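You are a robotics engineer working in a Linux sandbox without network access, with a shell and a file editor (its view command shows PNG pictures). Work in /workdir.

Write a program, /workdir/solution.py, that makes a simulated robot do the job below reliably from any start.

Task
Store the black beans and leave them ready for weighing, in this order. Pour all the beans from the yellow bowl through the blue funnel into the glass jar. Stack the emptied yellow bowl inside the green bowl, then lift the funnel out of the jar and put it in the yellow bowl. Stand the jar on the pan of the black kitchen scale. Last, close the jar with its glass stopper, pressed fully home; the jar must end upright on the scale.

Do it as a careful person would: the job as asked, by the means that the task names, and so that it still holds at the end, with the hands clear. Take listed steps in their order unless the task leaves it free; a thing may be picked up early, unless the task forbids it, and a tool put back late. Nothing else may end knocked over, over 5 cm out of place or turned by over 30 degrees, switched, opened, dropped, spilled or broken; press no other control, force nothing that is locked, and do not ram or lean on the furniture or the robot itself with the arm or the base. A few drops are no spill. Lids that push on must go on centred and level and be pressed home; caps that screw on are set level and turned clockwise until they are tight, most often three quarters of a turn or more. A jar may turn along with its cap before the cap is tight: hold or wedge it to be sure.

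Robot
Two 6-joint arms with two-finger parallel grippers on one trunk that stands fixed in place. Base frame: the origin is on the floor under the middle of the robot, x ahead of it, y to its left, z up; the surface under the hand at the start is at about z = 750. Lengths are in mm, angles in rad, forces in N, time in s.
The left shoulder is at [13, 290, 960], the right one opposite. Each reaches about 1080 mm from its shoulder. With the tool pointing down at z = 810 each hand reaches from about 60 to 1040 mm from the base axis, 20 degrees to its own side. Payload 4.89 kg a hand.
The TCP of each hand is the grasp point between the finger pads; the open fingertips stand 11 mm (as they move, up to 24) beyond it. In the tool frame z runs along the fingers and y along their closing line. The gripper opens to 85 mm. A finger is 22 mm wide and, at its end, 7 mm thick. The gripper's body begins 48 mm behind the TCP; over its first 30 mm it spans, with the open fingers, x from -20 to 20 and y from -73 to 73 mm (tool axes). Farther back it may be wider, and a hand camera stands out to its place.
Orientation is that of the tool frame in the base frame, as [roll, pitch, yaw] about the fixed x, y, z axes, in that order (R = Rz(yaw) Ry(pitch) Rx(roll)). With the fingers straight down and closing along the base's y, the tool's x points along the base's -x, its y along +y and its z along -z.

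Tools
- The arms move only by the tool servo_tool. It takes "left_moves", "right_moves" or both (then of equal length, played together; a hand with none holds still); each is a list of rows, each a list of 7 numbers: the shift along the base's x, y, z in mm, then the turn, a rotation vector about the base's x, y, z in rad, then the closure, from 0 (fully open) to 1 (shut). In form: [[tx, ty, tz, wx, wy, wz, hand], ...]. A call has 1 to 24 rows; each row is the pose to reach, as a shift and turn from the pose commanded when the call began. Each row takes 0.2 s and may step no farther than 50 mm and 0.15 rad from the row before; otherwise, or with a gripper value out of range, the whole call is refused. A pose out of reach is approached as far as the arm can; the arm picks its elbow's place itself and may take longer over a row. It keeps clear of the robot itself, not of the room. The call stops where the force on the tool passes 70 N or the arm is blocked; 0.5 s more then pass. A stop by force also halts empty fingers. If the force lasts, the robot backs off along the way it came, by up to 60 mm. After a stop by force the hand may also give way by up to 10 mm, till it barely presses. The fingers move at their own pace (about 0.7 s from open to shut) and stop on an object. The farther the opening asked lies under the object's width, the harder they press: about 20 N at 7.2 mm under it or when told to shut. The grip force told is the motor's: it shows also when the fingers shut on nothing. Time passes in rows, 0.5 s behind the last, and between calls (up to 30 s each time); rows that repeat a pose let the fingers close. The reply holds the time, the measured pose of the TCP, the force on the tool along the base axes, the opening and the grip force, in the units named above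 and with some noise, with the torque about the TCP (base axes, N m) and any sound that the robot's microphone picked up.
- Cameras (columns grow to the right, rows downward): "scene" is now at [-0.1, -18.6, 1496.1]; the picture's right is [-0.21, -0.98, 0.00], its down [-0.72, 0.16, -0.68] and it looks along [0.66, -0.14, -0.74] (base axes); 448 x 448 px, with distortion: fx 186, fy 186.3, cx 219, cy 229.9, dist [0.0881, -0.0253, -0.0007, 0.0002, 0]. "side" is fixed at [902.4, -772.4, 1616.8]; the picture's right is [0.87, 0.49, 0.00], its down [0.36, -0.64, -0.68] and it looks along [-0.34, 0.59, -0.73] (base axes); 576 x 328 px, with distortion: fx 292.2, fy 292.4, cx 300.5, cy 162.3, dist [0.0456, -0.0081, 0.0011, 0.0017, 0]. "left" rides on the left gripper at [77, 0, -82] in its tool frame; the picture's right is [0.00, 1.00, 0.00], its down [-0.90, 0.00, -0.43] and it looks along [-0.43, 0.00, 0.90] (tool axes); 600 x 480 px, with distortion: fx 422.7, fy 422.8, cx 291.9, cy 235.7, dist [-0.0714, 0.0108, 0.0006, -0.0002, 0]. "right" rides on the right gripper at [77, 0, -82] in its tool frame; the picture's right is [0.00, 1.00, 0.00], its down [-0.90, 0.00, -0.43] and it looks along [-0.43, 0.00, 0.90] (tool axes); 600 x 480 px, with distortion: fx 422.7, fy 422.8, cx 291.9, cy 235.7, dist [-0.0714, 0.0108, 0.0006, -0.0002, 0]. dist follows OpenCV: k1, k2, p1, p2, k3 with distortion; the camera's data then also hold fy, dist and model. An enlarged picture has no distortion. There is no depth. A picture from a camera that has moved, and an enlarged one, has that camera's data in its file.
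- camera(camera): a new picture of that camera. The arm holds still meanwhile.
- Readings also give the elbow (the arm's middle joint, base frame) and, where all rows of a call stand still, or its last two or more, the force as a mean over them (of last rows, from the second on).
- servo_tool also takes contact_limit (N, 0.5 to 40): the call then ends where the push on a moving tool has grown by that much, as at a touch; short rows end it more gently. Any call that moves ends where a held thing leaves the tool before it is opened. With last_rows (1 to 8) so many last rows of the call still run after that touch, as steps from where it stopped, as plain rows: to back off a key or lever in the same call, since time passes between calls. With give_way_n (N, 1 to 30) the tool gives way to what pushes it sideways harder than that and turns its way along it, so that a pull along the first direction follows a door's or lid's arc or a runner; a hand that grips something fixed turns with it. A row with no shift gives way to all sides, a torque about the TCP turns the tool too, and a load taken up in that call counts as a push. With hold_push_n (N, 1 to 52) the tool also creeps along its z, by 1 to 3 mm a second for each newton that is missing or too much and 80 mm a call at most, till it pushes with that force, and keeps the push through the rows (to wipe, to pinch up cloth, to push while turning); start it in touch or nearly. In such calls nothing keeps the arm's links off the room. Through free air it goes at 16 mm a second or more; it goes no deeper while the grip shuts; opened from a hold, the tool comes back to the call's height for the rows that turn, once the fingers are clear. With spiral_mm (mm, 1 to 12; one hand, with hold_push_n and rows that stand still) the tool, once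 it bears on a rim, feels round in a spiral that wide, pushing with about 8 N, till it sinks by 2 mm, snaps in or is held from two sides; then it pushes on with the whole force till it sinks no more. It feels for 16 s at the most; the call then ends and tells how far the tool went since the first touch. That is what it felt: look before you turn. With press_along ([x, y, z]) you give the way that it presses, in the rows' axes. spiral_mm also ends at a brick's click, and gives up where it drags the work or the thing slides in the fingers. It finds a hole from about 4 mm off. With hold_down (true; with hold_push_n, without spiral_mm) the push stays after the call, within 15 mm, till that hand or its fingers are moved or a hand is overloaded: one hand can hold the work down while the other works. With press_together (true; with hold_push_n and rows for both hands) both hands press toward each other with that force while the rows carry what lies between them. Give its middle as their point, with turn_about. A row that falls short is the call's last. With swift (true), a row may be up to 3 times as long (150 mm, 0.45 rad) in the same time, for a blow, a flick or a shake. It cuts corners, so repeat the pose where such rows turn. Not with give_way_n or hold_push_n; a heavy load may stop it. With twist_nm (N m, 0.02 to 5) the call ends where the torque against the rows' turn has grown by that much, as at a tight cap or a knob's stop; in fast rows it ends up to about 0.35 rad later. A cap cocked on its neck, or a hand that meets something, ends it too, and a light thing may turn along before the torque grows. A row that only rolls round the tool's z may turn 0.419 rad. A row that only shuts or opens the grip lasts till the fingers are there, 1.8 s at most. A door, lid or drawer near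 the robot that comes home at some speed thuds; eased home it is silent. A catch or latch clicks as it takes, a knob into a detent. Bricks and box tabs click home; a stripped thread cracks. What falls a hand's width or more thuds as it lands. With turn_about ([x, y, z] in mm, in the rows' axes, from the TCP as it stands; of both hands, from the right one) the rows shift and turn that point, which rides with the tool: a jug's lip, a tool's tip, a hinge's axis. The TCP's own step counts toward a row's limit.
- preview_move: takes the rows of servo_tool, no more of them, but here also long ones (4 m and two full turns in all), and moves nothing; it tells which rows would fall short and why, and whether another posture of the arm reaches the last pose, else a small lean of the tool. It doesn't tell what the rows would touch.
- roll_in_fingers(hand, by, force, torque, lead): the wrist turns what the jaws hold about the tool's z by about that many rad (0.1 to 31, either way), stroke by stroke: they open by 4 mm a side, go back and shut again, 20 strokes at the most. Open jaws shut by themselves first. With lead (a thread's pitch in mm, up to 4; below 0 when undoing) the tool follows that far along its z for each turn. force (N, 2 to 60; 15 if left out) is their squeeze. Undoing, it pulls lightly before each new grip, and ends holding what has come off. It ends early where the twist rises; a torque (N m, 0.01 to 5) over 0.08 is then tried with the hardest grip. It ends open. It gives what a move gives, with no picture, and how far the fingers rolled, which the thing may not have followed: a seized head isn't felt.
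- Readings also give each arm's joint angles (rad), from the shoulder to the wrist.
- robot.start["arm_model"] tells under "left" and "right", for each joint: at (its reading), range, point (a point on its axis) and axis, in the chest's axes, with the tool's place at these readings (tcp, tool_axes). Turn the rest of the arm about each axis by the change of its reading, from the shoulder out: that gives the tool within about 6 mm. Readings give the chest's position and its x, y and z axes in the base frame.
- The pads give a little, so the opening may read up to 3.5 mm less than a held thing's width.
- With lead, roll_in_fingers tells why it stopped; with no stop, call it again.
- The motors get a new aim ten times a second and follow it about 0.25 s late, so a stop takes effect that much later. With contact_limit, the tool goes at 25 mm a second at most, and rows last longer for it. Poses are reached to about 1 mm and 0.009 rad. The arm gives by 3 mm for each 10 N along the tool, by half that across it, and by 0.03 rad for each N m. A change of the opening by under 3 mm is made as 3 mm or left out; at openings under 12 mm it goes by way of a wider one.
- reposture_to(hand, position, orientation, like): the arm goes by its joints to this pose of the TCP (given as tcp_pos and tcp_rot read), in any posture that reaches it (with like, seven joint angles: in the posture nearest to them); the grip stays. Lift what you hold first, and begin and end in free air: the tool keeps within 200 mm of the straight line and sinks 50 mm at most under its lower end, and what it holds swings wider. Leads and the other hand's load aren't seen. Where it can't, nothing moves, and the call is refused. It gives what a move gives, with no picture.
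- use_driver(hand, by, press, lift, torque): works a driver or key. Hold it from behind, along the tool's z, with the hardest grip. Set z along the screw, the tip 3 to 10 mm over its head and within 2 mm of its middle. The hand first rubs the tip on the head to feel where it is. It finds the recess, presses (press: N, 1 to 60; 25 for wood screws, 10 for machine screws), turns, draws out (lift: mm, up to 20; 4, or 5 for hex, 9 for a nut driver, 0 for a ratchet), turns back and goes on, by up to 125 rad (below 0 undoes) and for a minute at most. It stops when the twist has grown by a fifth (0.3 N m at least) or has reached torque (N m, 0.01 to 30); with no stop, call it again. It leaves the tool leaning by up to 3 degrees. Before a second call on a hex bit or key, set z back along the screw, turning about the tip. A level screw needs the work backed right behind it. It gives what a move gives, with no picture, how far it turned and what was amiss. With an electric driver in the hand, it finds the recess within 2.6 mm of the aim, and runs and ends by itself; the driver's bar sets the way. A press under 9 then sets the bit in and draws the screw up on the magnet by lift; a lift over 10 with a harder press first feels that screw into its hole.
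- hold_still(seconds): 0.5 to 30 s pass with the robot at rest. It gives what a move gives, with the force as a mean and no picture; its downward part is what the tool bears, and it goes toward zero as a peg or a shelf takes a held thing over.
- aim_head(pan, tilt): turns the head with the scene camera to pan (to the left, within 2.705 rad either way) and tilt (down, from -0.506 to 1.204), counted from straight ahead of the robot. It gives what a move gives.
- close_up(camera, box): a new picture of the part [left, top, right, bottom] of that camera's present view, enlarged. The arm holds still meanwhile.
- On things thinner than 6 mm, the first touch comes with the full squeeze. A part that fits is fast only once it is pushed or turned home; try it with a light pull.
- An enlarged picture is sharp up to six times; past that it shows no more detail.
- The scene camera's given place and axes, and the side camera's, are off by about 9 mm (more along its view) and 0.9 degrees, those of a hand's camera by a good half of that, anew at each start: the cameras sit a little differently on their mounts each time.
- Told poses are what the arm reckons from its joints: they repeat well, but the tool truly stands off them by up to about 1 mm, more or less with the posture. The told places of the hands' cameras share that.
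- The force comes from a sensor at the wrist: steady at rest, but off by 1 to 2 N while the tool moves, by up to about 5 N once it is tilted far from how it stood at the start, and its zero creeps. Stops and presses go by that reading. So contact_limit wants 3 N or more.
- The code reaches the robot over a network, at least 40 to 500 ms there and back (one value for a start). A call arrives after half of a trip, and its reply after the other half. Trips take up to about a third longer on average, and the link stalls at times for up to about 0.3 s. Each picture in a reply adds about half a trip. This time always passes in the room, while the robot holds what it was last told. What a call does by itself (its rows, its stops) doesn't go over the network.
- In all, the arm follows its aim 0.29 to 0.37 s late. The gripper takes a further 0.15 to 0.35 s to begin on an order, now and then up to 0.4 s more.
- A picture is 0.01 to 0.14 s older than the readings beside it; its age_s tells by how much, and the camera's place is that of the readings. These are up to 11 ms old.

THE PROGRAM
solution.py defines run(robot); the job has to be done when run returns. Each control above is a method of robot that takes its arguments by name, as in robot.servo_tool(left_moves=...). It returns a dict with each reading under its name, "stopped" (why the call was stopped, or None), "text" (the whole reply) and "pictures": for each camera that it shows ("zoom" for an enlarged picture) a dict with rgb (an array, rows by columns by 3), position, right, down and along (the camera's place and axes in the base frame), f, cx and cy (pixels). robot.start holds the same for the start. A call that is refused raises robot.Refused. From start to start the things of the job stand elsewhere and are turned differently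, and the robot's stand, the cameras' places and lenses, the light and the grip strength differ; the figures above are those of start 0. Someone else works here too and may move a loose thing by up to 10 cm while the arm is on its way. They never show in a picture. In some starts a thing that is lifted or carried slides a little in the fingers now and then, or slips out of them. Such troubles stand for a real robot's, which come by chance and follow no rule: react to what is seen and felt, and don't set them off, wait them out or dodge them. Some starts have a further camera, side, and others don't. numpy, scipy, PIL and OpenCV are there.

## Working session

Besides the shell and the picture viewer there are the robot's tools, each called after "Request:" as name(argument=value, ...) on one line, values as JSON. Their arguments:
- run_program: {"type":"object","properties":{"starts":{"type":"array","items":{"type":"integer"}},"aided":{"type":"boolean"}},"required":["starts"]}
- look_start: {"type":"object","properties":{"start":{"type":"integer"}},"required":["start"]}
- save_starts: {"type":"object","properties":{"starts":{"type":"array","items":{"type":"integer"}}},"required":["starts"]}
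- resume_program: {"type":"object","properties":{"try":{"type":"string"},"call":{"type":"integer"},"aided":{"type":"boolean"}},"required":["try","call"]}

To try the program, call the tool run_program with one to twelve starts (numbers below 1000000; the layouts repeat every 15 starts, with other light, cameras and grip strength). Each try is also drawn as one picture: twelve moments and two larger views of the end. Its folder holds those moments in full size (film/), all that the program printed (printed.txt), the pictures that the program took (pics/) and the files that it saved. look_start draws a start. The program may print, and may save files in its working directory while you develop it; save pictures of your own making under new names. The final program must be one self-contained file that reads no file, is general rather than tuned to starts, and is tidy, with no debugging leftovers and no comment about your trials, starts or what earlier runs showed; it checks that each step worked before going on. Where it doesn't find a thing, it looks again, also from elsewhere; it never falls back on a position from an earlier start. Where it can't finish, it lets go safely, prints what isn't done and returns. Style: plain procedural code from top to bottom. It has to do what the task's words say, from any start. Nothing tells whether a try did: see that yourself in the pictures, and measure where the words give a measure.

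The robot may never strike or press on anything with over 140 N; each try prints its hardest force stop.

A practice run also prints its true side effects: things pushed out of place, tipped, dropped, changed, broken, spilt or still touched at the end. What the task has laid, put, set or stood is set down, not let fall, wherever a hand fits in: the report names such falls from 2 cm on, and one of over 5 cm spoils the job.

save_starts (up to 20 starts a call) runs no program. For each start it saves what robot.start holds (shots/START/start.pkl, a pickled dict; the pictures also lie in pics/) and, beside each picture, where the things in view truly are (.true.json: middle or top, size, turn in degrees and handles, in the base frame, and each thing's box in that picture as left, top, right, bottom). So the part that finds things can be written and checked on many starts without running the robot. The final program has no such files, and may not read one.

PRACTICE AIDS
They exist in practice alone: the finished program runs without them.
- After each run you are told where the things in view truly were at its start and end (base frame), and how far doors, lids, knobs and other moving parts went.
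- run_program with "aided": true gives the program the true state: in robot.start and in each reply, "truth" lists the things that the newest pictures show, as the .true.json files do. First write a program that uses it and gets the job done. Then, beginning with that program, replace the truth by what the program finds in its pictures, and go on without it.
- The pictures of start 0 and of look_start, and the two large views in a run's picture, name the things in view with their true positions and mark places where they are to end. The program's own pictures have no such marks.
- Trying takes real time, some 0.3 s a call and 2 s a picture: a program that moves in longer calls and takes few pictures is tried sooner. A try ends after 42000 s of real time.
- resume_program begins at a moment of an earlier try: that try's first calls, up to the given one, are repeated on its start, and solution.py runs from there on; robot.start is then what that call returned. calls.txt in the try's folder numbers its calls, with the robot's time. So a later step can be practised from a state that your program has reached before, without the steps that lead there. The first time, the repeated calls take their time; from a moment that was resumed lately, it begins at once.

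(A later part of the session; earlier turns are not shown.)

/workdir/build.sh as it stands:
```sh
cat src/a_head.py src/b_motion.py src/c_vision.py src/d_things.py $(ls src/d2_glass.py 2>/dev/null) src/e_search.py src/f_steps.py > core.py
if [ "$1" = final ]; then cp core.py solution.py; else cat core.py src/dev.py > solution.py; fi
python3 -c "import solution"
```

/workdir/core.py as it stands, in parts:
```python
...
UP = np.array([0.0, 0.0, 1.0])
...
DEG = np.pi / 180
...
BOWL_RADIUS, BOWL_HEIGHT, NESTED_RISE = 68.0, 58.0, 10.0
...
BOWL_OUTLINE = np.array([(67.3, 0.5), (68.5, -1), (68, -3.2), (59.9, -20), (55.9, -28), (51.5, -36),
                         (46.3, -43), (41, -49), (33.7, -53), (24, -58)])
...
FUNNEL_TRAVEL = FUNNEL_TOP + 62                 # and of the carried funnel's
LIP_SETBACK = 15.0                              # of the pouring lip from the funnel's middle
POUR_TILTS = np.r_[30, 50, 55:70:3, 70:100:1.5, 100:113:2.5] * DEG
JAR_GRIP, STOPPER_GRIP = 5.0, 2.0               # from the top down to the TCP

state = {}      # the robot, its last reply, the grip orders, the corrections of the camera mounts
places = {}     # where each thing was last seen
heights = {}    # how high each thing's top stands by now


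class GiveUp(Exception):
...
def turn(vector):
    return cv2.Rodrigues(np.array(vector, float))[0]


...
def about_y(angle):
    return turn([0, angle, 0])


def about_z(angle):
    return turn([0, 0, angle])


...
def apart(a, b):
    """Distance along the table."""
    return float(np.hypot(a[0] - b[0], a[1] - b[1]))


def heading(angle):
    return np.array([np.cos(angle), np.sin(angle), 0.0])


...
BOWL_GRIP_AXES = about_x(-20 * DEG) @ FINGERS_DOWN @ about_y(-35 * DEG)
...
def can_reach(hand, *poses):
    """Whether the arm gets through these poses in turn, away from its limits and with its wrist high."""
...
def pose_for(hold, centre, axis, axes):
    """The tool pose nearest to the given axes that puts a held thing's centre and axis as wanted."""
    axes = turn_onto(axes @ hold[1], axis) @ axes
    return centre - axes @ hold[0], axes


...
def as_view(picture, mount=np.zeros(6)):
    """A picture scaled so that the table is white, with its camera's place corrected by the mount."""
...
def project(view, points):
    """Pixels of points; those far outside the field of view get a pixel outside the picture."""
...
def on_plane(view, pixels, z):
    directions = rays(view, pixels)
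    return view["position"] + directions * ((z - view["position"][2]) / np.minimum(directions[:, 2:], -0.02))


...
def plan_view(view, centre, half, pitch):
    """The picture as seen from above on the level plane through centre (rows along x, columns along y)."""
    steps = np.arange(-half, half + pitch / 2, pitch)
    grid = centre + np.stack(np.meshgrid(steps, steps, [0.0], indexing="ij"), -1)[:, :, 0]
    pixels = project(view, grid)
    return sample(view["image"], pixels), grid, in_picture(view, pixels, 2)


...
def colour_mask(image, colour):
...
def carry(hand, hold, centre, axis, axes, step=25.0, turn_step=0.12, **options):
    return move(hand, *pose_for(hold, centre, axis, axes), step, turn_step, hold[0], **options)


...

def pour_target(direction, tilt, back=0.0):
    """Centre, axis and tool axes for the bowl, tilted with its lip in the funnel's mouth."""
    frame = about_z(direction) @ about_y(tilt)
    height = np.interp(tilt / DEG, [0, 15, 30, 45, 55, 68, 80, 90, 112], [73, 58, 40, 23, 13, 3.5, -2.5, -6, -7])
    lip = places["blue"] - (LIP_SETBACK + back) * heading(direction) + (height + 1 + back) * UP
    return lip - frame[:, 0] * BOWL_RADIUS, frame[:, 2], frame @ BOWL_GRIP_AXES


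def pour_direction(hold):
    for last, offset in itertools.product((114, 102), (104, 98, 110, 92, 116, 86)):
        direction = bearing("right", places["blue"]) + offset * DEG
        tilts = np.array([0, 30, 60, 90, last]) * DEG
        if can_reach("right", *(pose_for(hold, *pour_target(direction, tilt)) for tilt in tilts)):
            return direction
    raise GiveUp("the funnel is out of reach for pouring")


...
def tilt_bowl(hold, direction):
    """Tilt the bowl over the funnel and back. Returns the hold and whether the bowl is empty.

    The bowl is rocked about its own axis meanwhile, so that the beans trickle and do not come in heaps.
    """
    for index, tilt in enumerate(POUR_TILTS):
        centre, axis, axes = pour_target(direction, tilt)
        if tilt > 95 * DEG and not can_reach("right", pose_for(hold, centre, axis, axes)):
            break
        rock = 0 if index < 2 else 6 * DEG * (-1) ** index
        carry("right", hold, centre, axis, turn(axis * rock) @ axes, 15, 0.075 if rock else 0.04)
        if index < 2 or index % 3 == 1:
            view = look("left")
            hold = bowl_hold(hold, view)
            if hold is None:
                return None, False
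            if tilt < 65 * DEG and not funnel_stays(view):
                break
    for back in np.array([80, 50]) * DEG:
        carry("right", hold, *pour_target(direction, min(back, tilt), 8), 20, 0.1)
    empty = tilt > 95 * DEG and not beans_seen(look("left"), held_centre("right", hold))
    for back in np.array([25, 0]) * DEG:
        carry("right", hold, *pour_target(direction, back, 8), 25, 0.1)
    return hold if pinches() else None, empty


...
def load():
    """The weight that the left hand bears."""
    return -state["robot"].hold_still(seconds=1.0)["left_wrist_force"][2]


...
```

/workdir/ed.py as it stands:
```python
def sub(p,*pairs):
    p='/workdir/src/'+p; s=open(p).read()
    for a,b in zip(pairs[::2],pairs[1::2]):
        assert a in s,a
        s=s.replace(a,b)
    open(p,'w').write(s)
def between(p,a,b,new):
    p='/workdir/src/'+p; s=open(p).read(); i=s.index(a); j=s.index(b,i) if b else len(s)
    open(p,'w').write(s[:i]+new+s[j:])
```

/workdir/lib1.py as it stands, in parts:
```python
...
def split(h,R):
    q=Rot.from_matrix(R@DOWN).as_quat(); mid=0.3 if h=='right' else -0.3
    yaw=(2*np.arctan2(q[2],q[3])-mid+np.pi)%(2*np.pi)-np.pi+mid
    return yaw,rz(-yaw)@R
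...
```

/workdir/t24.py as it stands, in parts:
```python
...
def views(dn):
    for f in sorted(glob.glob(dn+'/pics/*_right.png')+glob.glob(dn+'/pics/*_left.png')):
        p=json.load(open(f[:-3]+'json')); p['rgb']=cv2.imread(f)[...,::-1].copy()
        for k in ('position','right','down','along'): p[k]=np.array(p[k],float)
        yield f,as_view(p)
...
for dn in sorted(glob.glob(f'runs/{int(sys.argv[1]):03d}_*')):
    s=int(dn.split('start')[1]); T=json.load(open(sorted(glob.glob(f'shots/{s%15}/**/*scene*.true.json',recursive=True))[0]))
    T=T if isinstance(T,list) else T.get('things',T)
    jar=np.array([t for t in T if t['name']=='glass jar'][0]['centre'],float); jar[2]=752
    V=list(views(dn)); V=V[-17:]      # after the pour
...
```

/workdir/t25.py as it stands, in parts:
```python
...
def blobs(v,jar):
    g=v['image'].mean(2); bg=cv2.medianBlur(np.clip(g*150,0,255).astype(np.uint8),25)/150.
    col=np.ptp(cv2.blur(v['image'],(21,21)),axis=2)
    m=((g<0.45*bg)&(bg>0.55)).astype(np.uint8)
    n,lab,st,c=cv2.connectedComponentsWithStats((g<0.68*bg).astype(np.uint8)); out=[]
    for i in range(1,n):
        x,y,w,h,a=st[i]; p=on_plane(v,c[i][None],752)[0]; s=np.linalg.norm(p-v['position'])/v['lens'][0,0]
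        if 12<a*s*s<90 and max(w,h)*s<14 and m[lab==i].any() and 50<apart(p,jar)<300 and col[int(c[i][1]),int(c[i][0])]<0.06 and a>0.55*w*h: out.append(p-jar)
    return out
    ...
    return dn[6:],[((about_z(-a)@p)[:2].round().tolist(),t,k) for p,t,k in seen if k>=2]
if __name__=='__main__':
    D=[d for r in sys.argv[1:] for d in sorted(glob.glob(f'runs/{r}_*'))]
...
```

View /workdir/v/a.png

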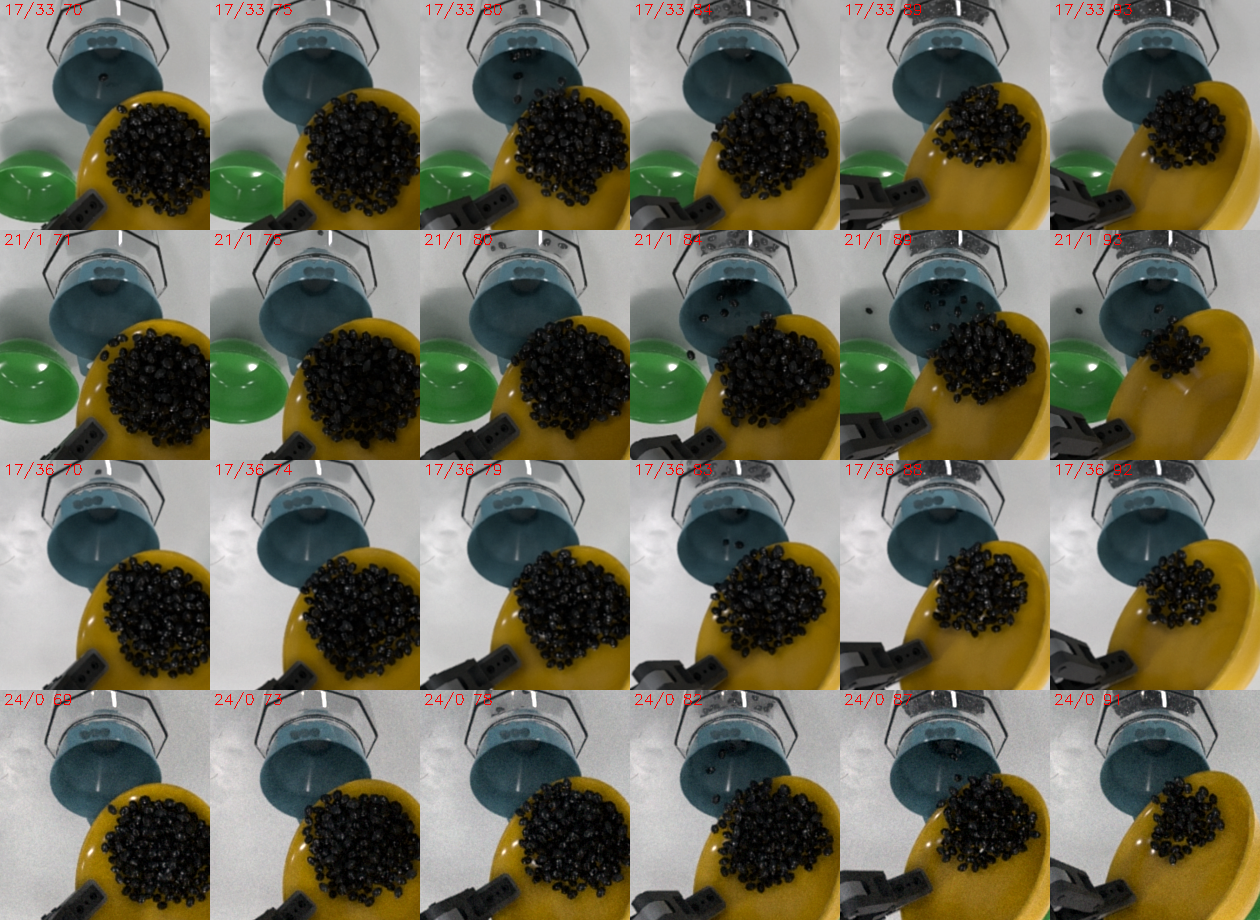

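```bash
cd /workdir && cat > t27.py <<'EOF'
from core import *
from scipy.spatial import cKDTree
prof=np.array([np.interp(np.linspace(0,9,120),np.arange(10),BOWL_OUTLINE[:,k]) for k in(0,1)]).T
prof=np.vstack([prof,np.c_[np.linspace(24,0,20),np.full(20,-58)]])
tree=cKDTree(prof)
a=np.arange(180)*2*DEG; ring=np.c_[43.5*np.cos(a),43.5*np.sin(a),0*a]
tabs=np.array([about_z(t)@[r,w,0] for t in np.r_[-35:36:5]*DEG+np.pi for r in(48,54,60,66) for w in(-12,0,12)])
inner=np.c_[41*np.cos(a),41*np.sin(a),0*a-6]
F=np.vstack([ring,tabs,inner])
def gap(tilt,setback,rock,share):
    frame=about_y(tilt*DEG); h=np.interp(tilt,[0,15,30,45,55,68,80,90,112],[73,58,40,23,13,3.5,-2.5,-6,-7])+1
    lip=np.array([-setback,0,h]); c=lip-frame[:,0]*68+np.array([0,1,0])*68*np.sin(rock*DEG)*share
    L=(F-c)@frame; return tree.query(np.c_[np.hypot(L[:,0],L[:,1]),L[:,2]])[0].min()
T=[55,61,67,70,74,78,82,86,90,95,100,106,112]
print(T)
print('now ',[round(gap(t,15,6,0),1) for t in T])
print('lip ',[round(gap(t,15,6,1),1) for t in T])
print('both',[round(gap(t,np.interp(t,[68,78],[15,9]),6,1),1) for t in T])
print('.8  ',[round(gap(t,np.interp(t,[68,78],[15,9]),6,.8),1) for t in T])
EOF
python3 t27.py
```

```text
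[55, 61, 67, 70, 74, 78, 82, 86, 90, 95, 100, 106, 112]
now  [np.float64(6.9), np.float64(6.6), np.float64(5.3), np.float64(5.0), np.float64(5.0), np.float64(5.0), np.float64(5.3), np.float64(5.9), np.float64(6.2), np.float64(6.3), np.float64(6.3), np.float64(6.2), np.float64(5.9)]
lip  [np.float64(6.9), np.float64(6.6), np.float64(5.3), np.float64(5.0), np.float64(4.8), np.float64(4.7), np.float64(4.6), np.float64(3.7), np.float64(2.8), np.float64(2.7), np.float64(2.7), np.float64(2.6), np.float64(2.2)]
both [np.float64(6.9), np.float64(6.6), np.float64(5.3), np.float64(5.1), np.float64(5.5), np.float64(6.3), np.float64(5.7), np.float64(4.8), np.float64(3.7), np.float64(3.7), np.float64(3.5), np.float64(3.3), np.float64(3.0)]
.8   [np.float64(6.9), np.float64(6.6), np.float64(5.3), np.float64(5.1), np.float64(5.6), np.float64(6.4), np.float64(6.4), np.float64(5.4), np.float64(4.4), np.float64(4.4), np.float64(4.2), np.float64(4.0), np.float64(3.7)]
```

```bash
cd /workdir && python3 - <<'EOF'
from ed import *
between('f_steps.py','def pour_target','def pour_direction','''def pour_target(direction, tilt, back=0.0, rock=0.0):
    """Centre, axis and tool axes for the bowl, tilted with its lip in the funnel's mouth and rocked about the lip."""
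    frame = about_z(direction) @ about_y(tilt) @ about_z(rock)
    setback, height = (np.interp(tilt / DEG, LIP_PATH[:, 0], LIP_PATH[:, column]) + back for column in (1, 2))
    lip = places["blue"] - setback * heading(direction) + height * UP
    return lip - frame[:, 0] * BOWL_RADIUS, frame[:, 2], frame @ BOWL_GRIP_AXES


''')
sub('f_steps.py','''    The bowl is rocked about its own axis meanwhile, so''','''    The bowl is rocked from side to side meanwhile, so''',
'''        centre, axis, axes = pour_target(direction, tilt)
        if tilt > 95 * DEG and not can_reach("right", pose_for(hold, centre, axis, axes)):
            break
        rock = 0 if index < 2 else 6 * DEG * (-1) ** index
        carry("right", hold, centre, axis, turn(axis * rock) @ axes, 15, 0.075 if rock else 0.04)
''','''        if tilt > 95 * DEG and not can_reach("right", pose_for(hold, *pour_target(direction, tilt))):
            break
        rock = 0 if index < 2 else 6 * DEG * (-1) ** index
        carry("right", hold, *pour_target(direction, tilt, rock=rock), 15, 0.075 if rock else 0.04)
''')
sub('a_head.py','''LIP_SETBACK = 15.0                              # of the pouring lip from the funnel's middle
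POUR_TILTS = np.r_[30, 50, 55:70:3, 70:100:1.5, 100:113:2.5] * DEG
JAR_GRIP, STOPPER_GRIP = 5.0, 2.0               # from the top down to the TCP
''','''JAR_GRIP, STOPPER_GRIP = 5.0, 2.0               # from the top down to the TCP

# The way of the pouring lip: the bowl's tilt in degrees, the lip's setback from the funnel's middle, its height there.
LIP_PATH = np.array([(0, 15, 74), (15, 15, 59), (30, 15, 41), (45, 15, 24), (55, 15, 14), (68, 15, 4.5), (80, 9, -1.5),
                     (90, 9, -3.5), (112, 9, -4)])
POUR_TILTS = np.r_[30, 50, 55:70:3, 70:100:1.5, 100:113:2.5] * DEG
''')
EOF
sh build.sh final; awk 'length>120' solution.py; cat > t28.py <<'EOF'
from core import *
import glob,json,sys
from t25 import blobs
from multiprocessing import Pool
def one(dn):
    s=int(dn.split('start')[1]); T=json.load(open(sorted(glob.glob(f'shots/{s%15}/**/*scene*.true.json',recursive=True))[0]))
    T=T if isinstance(T,list) else T.get('things',T)
    jar=np.array([t for t in T if t['name']=='glass jar'][0]['centre'],float); jar[2]=752
    seen=[]
    for f in sorted(glob.glob(dn+'/pics/*_right.png')+glob.glob(dn+'/pics/*_left.png'))[18:]:
        p=json.load(open(f[:-3]+'json')); p['rgb']=cv2.imread(f)[...,::-1].copy()
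        for k in ('position','right','down','along'): p[k]=np.array(p[k],float)
        v=as_view(p)
        for b in blobs(v,jar):
            hit=[x for x in seen if apart(b,x[0])<16]
            c=project(v,b+jar).astype(int); crop=cv2.getRectSubPix(p['rgb'][...,::-1].copy(),(60,60),(float(c[0]),float(c[1])))
            if hit: hit[0][1]+=1; hit[0][2]=crop
            else: seen.append([b,1,crop])
    return s,[x for x in seen if x[1]>=2]
if __name__=='__main__':
    ims=[]
    for s,r in Pool(2).map(one,[d for r in sys.argv[1:] for d in sorted(glob.glob(f'runs/{int(r):03d}_*'))]):
        for b,k,c in r:
            c=cv2.resize(c,(100,100)); cv2.putText(c,f'{s} x{k}',(1,11),0,0.4,(0,0,255),1); cv2.putText(c,f'{b[0]:.0f},{b[1]:.0f}',(1,97),0,0.4,(0,0,255),1); ims.append(c)
    while len(ims)%12 or not ims: ims.append(np.zeros((100,100,3),np.uint8))
    cv2.imwrite('v/a.png',np.vstack([np.hstack(ims[i:i+12]) for i in range(0,len(ims),12)]))
EOF
```

```text
(no output)
```

Request:
run_program(starts=[112,113,114,115,116,117,118,119,120,121,122,123])

```text
start 112: the program ran to its end; ended at 434 s after 224 calls; force stops 0; side effects: none; picture: runs/036_start112/film.png
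truly, at the start (base frame, mm): bowl middle [715.0, 49.0, 779.0], turned 115.0 degrees; glass jar middle [723.0, -163.0, 806.0], turned 85.0 degrees; green bowl top [663.0, -446.0, 755.0], turned -14.0 degrees; funnel middle [723.0, -167.0, 856.0], turned 90.0 degrees; yellow bowl top [715.0, 49.0, 755.0], turned 115.0 degrees; kitchen scale pan top [420.0, -185.0, 768.0], turned -180.0 degrees; kitchen scale middle [420.0, -167.0, 759.0], turned -180.0 degrees
truly, at the end (base frame, mm): bowl middle [661.0, -445.0, 789.0], turned 98.0 degrees; glass jar middle [421.0, -186.0, 824.0], turned 85.0 degrees; green bowl top [663.0, -446.0, 755.0], turned -14.0 degrees; funnel middle [661.0, -453.0, 801.0], turned 85.0 degrees; yellow bowl top [660.0, -445.0, 765.0], turned 98.0 degrees; kitchen scale pan top [420.0, -185.0, 768.0], turned -180.0 degrees; glass stopper middle [421.0, -186.0, 888.0], turned 93.0 degrees
truly, parts that move: kitchen scale tare button slides from 0 (shut) to 2 (open) mm: -0 at the start, -0 to -0 on the way, -0 at the end

start 113: the program ran to its end; ended at 475 s after 249 calls; force stops 0; side effects: none; picture: runs/036_start113/film.png
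truly, at the start (base frame, mm): bowl middle [784.0, 45.0, 779.0], turned 24.0 degrees; glass jar middle [773.0, -125.0, 806.0], turned 85.0 degrees; green bowl top [834.0, -301.0, 755.0], turned 95.0 degrees; funnel middle [773.0, -129.0, 856.0], turned 90.0 degrees; yellow bowl top [784.0, 45.0, 755.0], turned 24.0 degrees; kitchen scale pan top [470.0, -147.0, 768.0], turned -180.0 degrees
truly, at the end (base frame, mm): bowl middle [833.0, -299.0, 790.0], turned 49.0 degrees; glass jar middle [471.0, -146.0, 824.0], turned 85.0 degrees; green bowl top [834.0, -300.0, 755.0], turned 94.0 degrees; funnel middle [833.0, -306.0, 802.0], turned 91.0 degrees; yellow bowl top [831.0, -298.0, 766.0], turned 49.0 degrees; kitchen scale pan top [470.0, -147.0, 768.0], turned -180.0 degrees; glass stopper middle [471.0, -146.0, 888.0], turned 90.0 degrees
truly, parts that move: kitchen scale tare button slides from 0 (shut) to 2 (open) mm: -0 at the start, -0 to -0 on the way, -0 at the end

start 114: the program ran to its end; ended at 349 s after 221 calls; force stops 0; side effects: none; picture: runs/036_start114/film.png
truly, at the start (base frame, mm): bowl middle [548.0, -17.0, 779.0], turned 90.0 degrees; glass jar middle [673.0, -28.0, 806.0], turned 85.0 degrees; green bowl top [846.0, -194.0, 755.0], turned -156.0 degrees; funnel middle [673.0, -32.0, 856.0], turned 90.0 degrees; yellow bowl top [548.0, -17.0, 755.0], turned 90.0 degrees; kitchen scale pan top [370.0, -50.0, 768.0], turned -180.0 degrees; glass stopper middle [648.0, 313.0, 772.0], turned 90.0 degrees
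truly, at the end (base frame, mm): bowl middle [843.0, -194.0, 793.0], turned 82.0 degrees; glass jar middle [370.0, -48.0, 824.0], turned 85.0 degrees; green bowl top [846.0, -194.0, 755.0], turned -156.0 degrees; funnel middle [844.0, -198.0, 805.0], turned 93.0 degrees; yellow bowl top [841.0, -194.0, 769.0], turned 82.0 degrees; kitchen scale pan top [370.0, -50.0, 768.0], turned -180.0 degrees
truly, parts that move: kitchen scale tare button slides from 0 (shut) to 2 (open) mm: -0 at the start, -0 to -0 on the way, -0 at the end

start 115: the program ran to its end; ended at 528 s after 310 calls; force stops 0; side effects: none; picture: runs/036_start115/film.png
truly, at the start (base frame, mm): bowl middle [598.0, -38.0, 779.0], turned 90.0 degrees; glass jar middle [723.0, -49.0, 806.0], turned 85.0 degrees; green bowl top [705.0, -395.0, 755.0], turned 87.0 degrees; funnel middle [723.0, -53.0, 856.0], turned 90.0 degrees; yellow bowl top [598.0, -38.0, 755.0], turned 90.0 degrees; kitchen scale pan top [420.0, -71.0, 768.0], turned -180.0 degrees
truly, at the end (base frame, mm): bowl middle [705.0, -395.0, 788.0], turned 19.0 degrees; glass jar middle [416.0, -72.0, 824.0], turned 85.0 degrees; green bowl top [705.0, -395.0, 755.0], turned 86.0 degrees; funnel middle [701.0, -401.0, 800.0], turned 86.0 degrees; yellow bowl top [704.0, -395.0, 764.0], turned 19.0 degrees; kitchen scale pan top [420.0, -71.0, 768.0], turned -180.0 degrees; glass stopper middle [416.0, -72.0, 888.0], turned 90.0 degrees
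truly, parts that move: kitchen scale tare button slides from 0 (shut) to 2 (open) mm: -0 at the start, -0 to -0 on the way, -0 at the end

start 116: the program ran to its end; ended at 373 s after 217 calls; force stops 0; side effects: none; picture: runs/036_start116/film.png
truly, at the start (base frame, mm): bowl middle [648.0, 22.0, 779.0], turned 90.0 degrees; glass jar middle [773.0, 11.0, 806.0], turned 85.0 degrees; green bowl top [555.0, -298.0, 755.0], turned 24.0 degrees; funnel middle [773.0, 7.0, 856.0], turned 90.0 degrees; yellow bowl top [648.0, 22.0, 755.0], turned 90.0 degrees; kitchen scale pan top [470.0, -11.0, 768.0], turned -180.0 degrees; bowl middle [555.0, -298.0, 779.0], turned 24.0 degrees
truly, at the end (base frame, mm): bowl middle [555.0, -298.0, 791.0], turned 80.0 degrees; glass jar middle [468.0, -12.0, 824.0], turned 85.0 degrees; green bowl top [555.0, -298.0, 755.0], turned 23.0 degrees; funnel middle [552.0, -302.0, 804.0], turned 90.0 degrees; yellow bowl top [554.0, -298.0, 767.0], turned 80.0 degrees; kitchen scale pan top [470.0, -11.0, 768.0], turned -180.0 degrees; bowl middle [555.0, -298.0, 779.0], turned 23.0 degrees
truly, parts that move: kitchen scale tare button slides from 0 (shut) to 2 (open) mm: -0 at the start, -0 to -0 on the way, -0 at the end

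start 117: the program ran to its end; ended at 346 s after 223 calls; force stops 0; side effects: none; picture: runs/036_start117/film.png
truly, at the start (base frame, mm): bowl middle [581.0, -169.0, 779.0], turned 90.0 degrees; glass jar middle [691.0, -26.0, 806.0], turned 85.0 degrees; green bowl top [795.0, -314.0, 755.0], turned 109.0 degrees; funnel middle [691.0, -30.0, 856.0], turned 90.0 degrees; yellow bowl top [581.0, -169.0, 755.0], turned 90.0 degrees; kitchen scale pan top [388.0, -48.0, 768.0], turned -180.0 degrees; glass stopper middle [698.0, 263.0, 772.0], turned 90.0 degrees; kitchen scale tare button middle [333.0, 56.0, 769.0], slid to -0.0 (shut 0.0, open 2.0)
truly, at the end (base frame, mm): bowl middle [792.0, -312.0, 790.0], turned 86.0 degrees; glass jar middle [389.0, -49.0, 824.0], turned 85.0 degrees; green bowl top [795.0, -314.0, 755.0], turned 109.0 degrees; funnel middle [793.0, -320.0, 802.0], turned 85.0 degrees; yellow bowl top [791.0, -312.0, 766.0], turned 86.0 degrees; kitchen scale pan top [388.0, -48.0, 768.0], turned -180.0 degrees
truly, parts that move: kitchen scale tare button slides from 0 (shut) to 2 (open) mm: -0 at the start, -0 to -0 on the way, -0 at the end

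start 118: the program ran to its end; ended at 534 s after 330 calls; force stops 0; side effects: none; picture: runs/036_start118/film.png
truly, at the start (base frame, mm): bowl middle [670.0, 70.0, 779.0], turned 92.0 degrees; glass jar middle [773.0, -183.0, 806.0], turned 85.0 degrees; green bowl top [600.0, -452.0, 755.0], turned -87.0 degrees; funnel middle [773.0, -187.0, 856.0], turned 90.0 degrees; yellow bowl top [670.0, 70.0, 755.0], turned 92.0 degrees; kitchen scale pan top [470.0, -205.0, 768.0], turned -180.0 degrees; bowl middle [600.0, -452.0, 779.0], turned -87.0 degrees
truly, at the end (base frame, mm): bowl middle [597.0, -451.0, 790.0], turned 49.0 degrees; glass jar middle [468.0, -206.0, 824.0], turned 86.0 degrees; green bowl top [599.0, -452.0, 755.0], turned -86.0 degrees; funnel middle [598.0, -459.0, 802.0], turned 87.0 degrees; yellow bowl top [596.0, -450.0, 766.0], turned 49.0 degrees; kitchen scale pan top [470.0, -205.0, 768.0], turned -180.0 degrees; glass stopper middle [468.0, -206.0, 888.0], turned 90.0 degrees; bowl middle [599.0, -452.0, 779.0], turned -86.0 degrees
truly, parts that move: kitchen scale tare button slides from 0 (shut) to 2 (open) mm: -0 at the start, -0 to -0 on the way, -0 at the end

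start 119: the program ran to its end; ended at 349 s after 225 calls; force stops 0; side effects: none; picture: runs/036_start119/film.png
truly, at the start (base frame, mm): bowl middle [654.0, -188.0, 779.0], turned 6.0 degrees; glass jar middle [673.0, -19.0, 806.0], turned 85.0 degrees; green bowl top [578.0, -450.0, 755.0], turned -152.0 degrees; funnel middle [673.0, -23.0, 856.0], turned 90.0 degrees; yellow bowl top [654.0, -188.0, 755.0], turned 6.0 degrees; kitchen scale pan top [370.0, -41.0, 768.0], turned -180.0 degrees; glass stopper middle [648.0, 313.0, 772.0], turned 90.0 degrees; bowl middle [578.0, -450.0, 779.0], turned -152.0 degrees; kitchen scale tare button middle [315.0, 63.0, 769.0], slid to -0.0 (shut 0.0, open 2.0)
truly, at the end (base frame, mm): bowl middle [576.0, -449.0, 792.0], turned -5.0 degrees; glass jar middle [370.0, -42.0, 824.0], turned 85.0 degrees; green bowl top [578.0, -450.0, 755.0], turned -151.0 degrees; funnel middle [577.0, -455.0, 804.0], turned 87.0 degrees; yellow bowl top [575.0, -449.0, 768.0], turned -5.0 degrees; kitchen scale pan top [370.0, -41.0, 768.0], turned -180.0 degrees; bowl middle [578.0, -450.0, 779.0], turned -151.0 degrees
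truly, parts that move: kitchen scale tare button slides from 0 (shut) to 2 (open) mm: -0 at the start, -0 to -0 on the way, -0 at the end

start 120: the program ran to its end; ended at 415 s after 244 calls; force stops 0; side effects: none; picture: runs/036_start120/film.png
truly, at the start (base frame, mm): bowl middle [671.0, -11.0, 779.0], turned 91.0 degrees; glass jar middle [723.0, -169.0, 806.0], turned 85.0 degrees; green bowl top [787.0, -492.0, 755.0], turned 124.0 degrees; funnel middle [723.0, -173.0, 856.0], turned 90.0 degrees; yellow bowl top [671.0, -11.0, 755.0], turned 91.0 degrees; kitchen scale pan top [420.0, -191.0, 768.0], turned 180.0 degrees; bowl middle [787.0, -492.0, 779.0], turned 124.0 degrees; kitchen scale tare button middle [365.0, -87.0, 769.0], slid to -0.0 (shut 0.0, open 2.0)
truly, at the end (base frame, mm): bowl middle [785.0, -491.0, 793.0], turned 66.0 degrees; glass jar middle [420.0, -188.0, 824.0], turned 84.0 degrees; green bowl top [787.0, -492.0, 755.0], turned 125.0 degrees; funnel middle [786.0, -497.0, 804.0], turned 93.0 degrees; yellow bowl top [783.0, -489.0, 769.0], turned 66.0 degrees; kitchen scale pan top [420.0, -191.0, 768.0], turned -180.0 degrees; glass stopper middle [420.0, -188.0, 888.0], turned 87.0 degrees
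truly, parts that move: kitchen scale tare button slides from 0 (shut) to 2 (open) mm: -0 at the start, -0 to -0 on the way, -0 at the end

start 121: the program ran to its end; ended at 412 s after 232 calls; force stops 0; side effects: none; picture: runs/036_start121/film.png
truly, at the start (base frame, mm): bowl middle [605.0, 35.0, 779.0], turned 90.0 degrees; glass jar middle [730.0, 24.0, 806.0], turned 85.0 degrees; green bowl top [637.0, -165.0, 755.0], turned 71.0 degrees; funnel middle [730.0, 20.0, 856.0], turned 90.0 degrees; yellow bowl top [605.0, 35.0, 755.0], turned 90.0 degrees; kitchen scale pan top [427.0, 2.0, 768.0], turned 180.0 degrees
truly, at the end (base frame, mm): bowl middle [638.0, -166.0, 788.0], turned 94.0 degrees; glass jar middle [429.0, 0.0, 824.0], turned 85.0 degrees; green bowl top [638.0, -166.0, 755.0], turned 71.0 degrees; funnel middle [636.0, -173.0, 800.0], turned 88.0 degrees; yellow bowl top [638.0, -166.0, 764.0], turned 94.0 degrees; kitchen scale pan top [427.0, 2.0, 768.0], turned -180.0 degrees
truly, parts that move: kitchen scale tare button slides from 0 (shut) to 2 (open) mm: -0 at the start, -0 to -0 on the way, -0 at the end

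start 122: the program ran to its end; ended at 399 s after 215 calls; force stops 0; side effects: none; picture: runs/036_start122/film.png
truly, at the start (base frame, mm): bowl middle [632.0, 78.0, 779.0], turned 145.0 degrees; glass jar middle [673.0, -151.0, 806.0], turned 85.0 degrees; green bowl top [563.0, -353.0, 755.0], turned 135.0 degrees; funnel middle [673.0, -155.0, 856.0], turned 90.0 degrees; yellow bowl top [632.0, 78.0, 755.0], turned 145.0 degrees; kitchen scale pan top [370.0, -173.0, 768.0], turned -180.0 degrees; bowl middle [563.0, -353.0, 779.0], turned 135.0 degrees
truly, at the end (base frame, mm): bowl middle [561.0, -353.0, 791.0], turned 153.0 degrees; glass jar middle [370.0, -174.0, 824.0], turned 85.0 degrees; green bowl top [563.0, -353.0, 755.0], turned 135.0 degrees; funnel middle [562.0, -357.0, 803.0], turned 89.0 degrees; yellow bowl top [559.0, -353.0, 767.0], turned 153.0 degrees; kitchen scale pan top [370.0, -173.0, 768.0], turned -180.0 degrees; glass stopper middle [370.0, -174.0, 888.0], turned 90.0 degrees; bowl middle [563.0, -353.0, 779.0], turned 135.0 degrees
truly, parts that move: kitchen scale tare button slides from 0 (shut) to 2 (open) mm: -0 at the start, -0 to -0 on the way, -0 at the end

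start 123: the program ran to its end; ended at 441 s after 298 calls; force stops 0; side effects: none; picture: runs/036_start123/film.png
truly, at the start (base frame, mm): bowl middle [598.0, -86.0, 779.0], turned 90.0 degrees; glass jar middle [723.0, -97.0, 806.0], turned 85.0 degrees; green bowl top [595.0, -360.0, 755.0], turned -10.0 degrees; funnel middle [723.0, -101.0, 856.0], turned 90.0 degrees; yellow bowl top [598.0, -86.0, 755.0], turned 90.0 degrees; kitchen scale pan top [420.0, -119.0, 768.0], turned -180.0 degrees
truly, at the end (base frame, mm): bowl middle [596.0, -360.0, 788.0], turned 58.0 degrees; glass jar middle [423.0, -117.0, 824.0], turned 86.0 degrees; green bowl top [596.0, -360.0, 755.0], turned -10.0 degrees; funnel middle [593.0, -365.0, 800.0], turned 89.0 degrees; yellow bowl top [596.0, -360.0, 764.0], turned 58.0 degrees; kitchen scale pan top [420.0, -119.0, 768.0], turned -180.0 degrees; glass stopper middle [423.0, -117.0, 888.0], turned 90.0 degrees; bowl middle [596.0, -360.0, 779.0], turned -10.0 degrees
truly, parts that move: kitchen scale tare button slides from 0 (shut) to 2 (open) mm: -0 at the start, -0 to -0 on the way, -0 at the end
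```

```bash
cd /workdir && python3 t28.py 29 36
```

```text
(no output)
```

View /workdir/v/a.png

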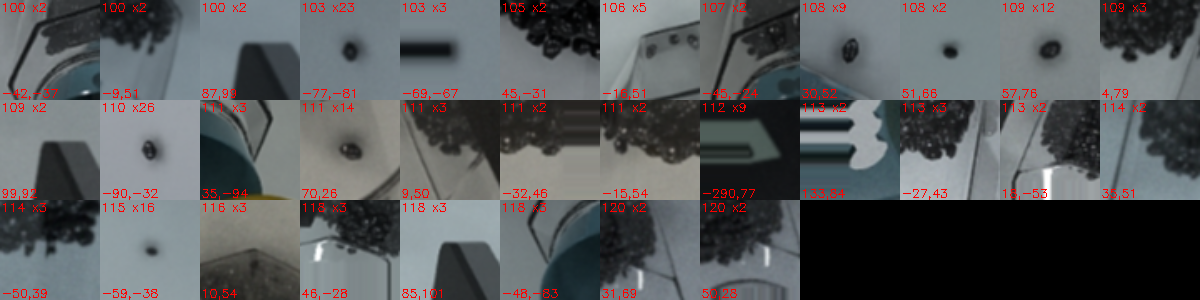

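```bash
cd /workdir && cat > t29.py <<'EOF'
from core import *
import glob,json,sys
def views(dn,h):
    for f in sorted(glob.glob(dn+f'/pics/*_{h}.png')):
        p=json.load(open(f[:-3]+'json')); p['rgb']=cv2.imread(f)[...,::-1].copy()
        for k in ('position','right','down','along'): p[k]=np.array(p[k],float)
        yield f,as_view(p)
A=[];B=[]
for dn in [d for r in sys.argv[1:] for d in sorted(glob.glob(f'runs/{int(r):03d}_*'))]:
    s=int(dn.split('start')[1]); T=json.load(open(sorted(glob.glob(f'shots/{s%15}/**/*scene*.true.json',recursive=True))[0]))
    T=T if isinstance(T,list) else T.get('things',T)
    g=np.array([t for t in T if t['name']=='green bowl'][0]['top'],float); g[2]=800
    jar=np.array([t for t in T if t['name']=='glass jar'][0]['centre'],float)
    best=np.zeros((100,100,3),np.uint8); fun=best.copy(); low=0; near={'yellow':0,'jar':0}
    for f,v in views(dn,'right'):
        p,_,seen=plan_view(v,g,74,1.495); p=p[:100,:100]
        y=colour_mask(p,'yellow')[25:75,25:75].mean(); b=colour_mask(p,'blue')[25:75,25:75].mean()
        im=np.clip(p[...,::-1]**0.7*220,0,255).astype(np.uint8).copy()
        if seen.mean()>0.98 and y>0.8 and b==0 and v['position'][2]>1040: best=im
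        if seen.mean()>0.98 and b>0.5 and y<0.4 and v['position'][2]>1100 and not fun.any(): fun=im
    n=sum(1 for f,v in views(dn,'left') if apart(on_plane(v,[[300,240]],892)[0],jar)<25 and abs(v['axes'][2,2]+0.743)<0.06)
    m=len(glob.glob(dn+'/pics/*_right.png')),len(glob.glob(dn+'/pics/*_left.png'))
    print(s,'pour views',n,'pics',m,end=' | ')
    cv2.putText(best,str(s),(0,10),0,0.4,(0,0,255),1); A.append(best); B.append(fun)
cv2.imwrite('v/a.png',np.vstack([np.hstack(X[i:i+12]) for i in range(0,len(A),12) for X in (A,B)]))
EOF
python3 t29.py 29 36
```

```text
100 pour views 13 pics (40, 27) | 101 pour views 14 pics (38, 32) | 102 pour views 14 pics (40, 30) | 103 pour views 14 pics (42, 35) | 104 pour views 14 pics (40, 29) | 105 pour views 14 pics (38, 28) | 106 pour views 14 pics (38, 32) | 107 pour views 14 pics (38, 29) | 108 pour views 14 pics (43, 34) | 109 pour views 14 pics (41, 28) | 110 pour views 14 pics (43, 38) | 111 pour views 14 pics (38, 26) | 112 pour views 14 pics (40, 29) | 113 pour views 14 pics (43, 33) | 114 pour views 14 pics (39, 29) | 115 pour views 28 pics (56, 46) | 116 pour views 14 pics (38, 28) | 117 pour views 14 pics (39, 29) | 118 pour views 28 pics (56, 50) | 119 pour views 14 pics (39, 30) | 120 pour views 14 pics (47, 28) | 121 pour views 14 pics (38, 30) | 122 pour views 14 pics (38, 28) | 123 pour views 28 pics (57, 43) | 
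```

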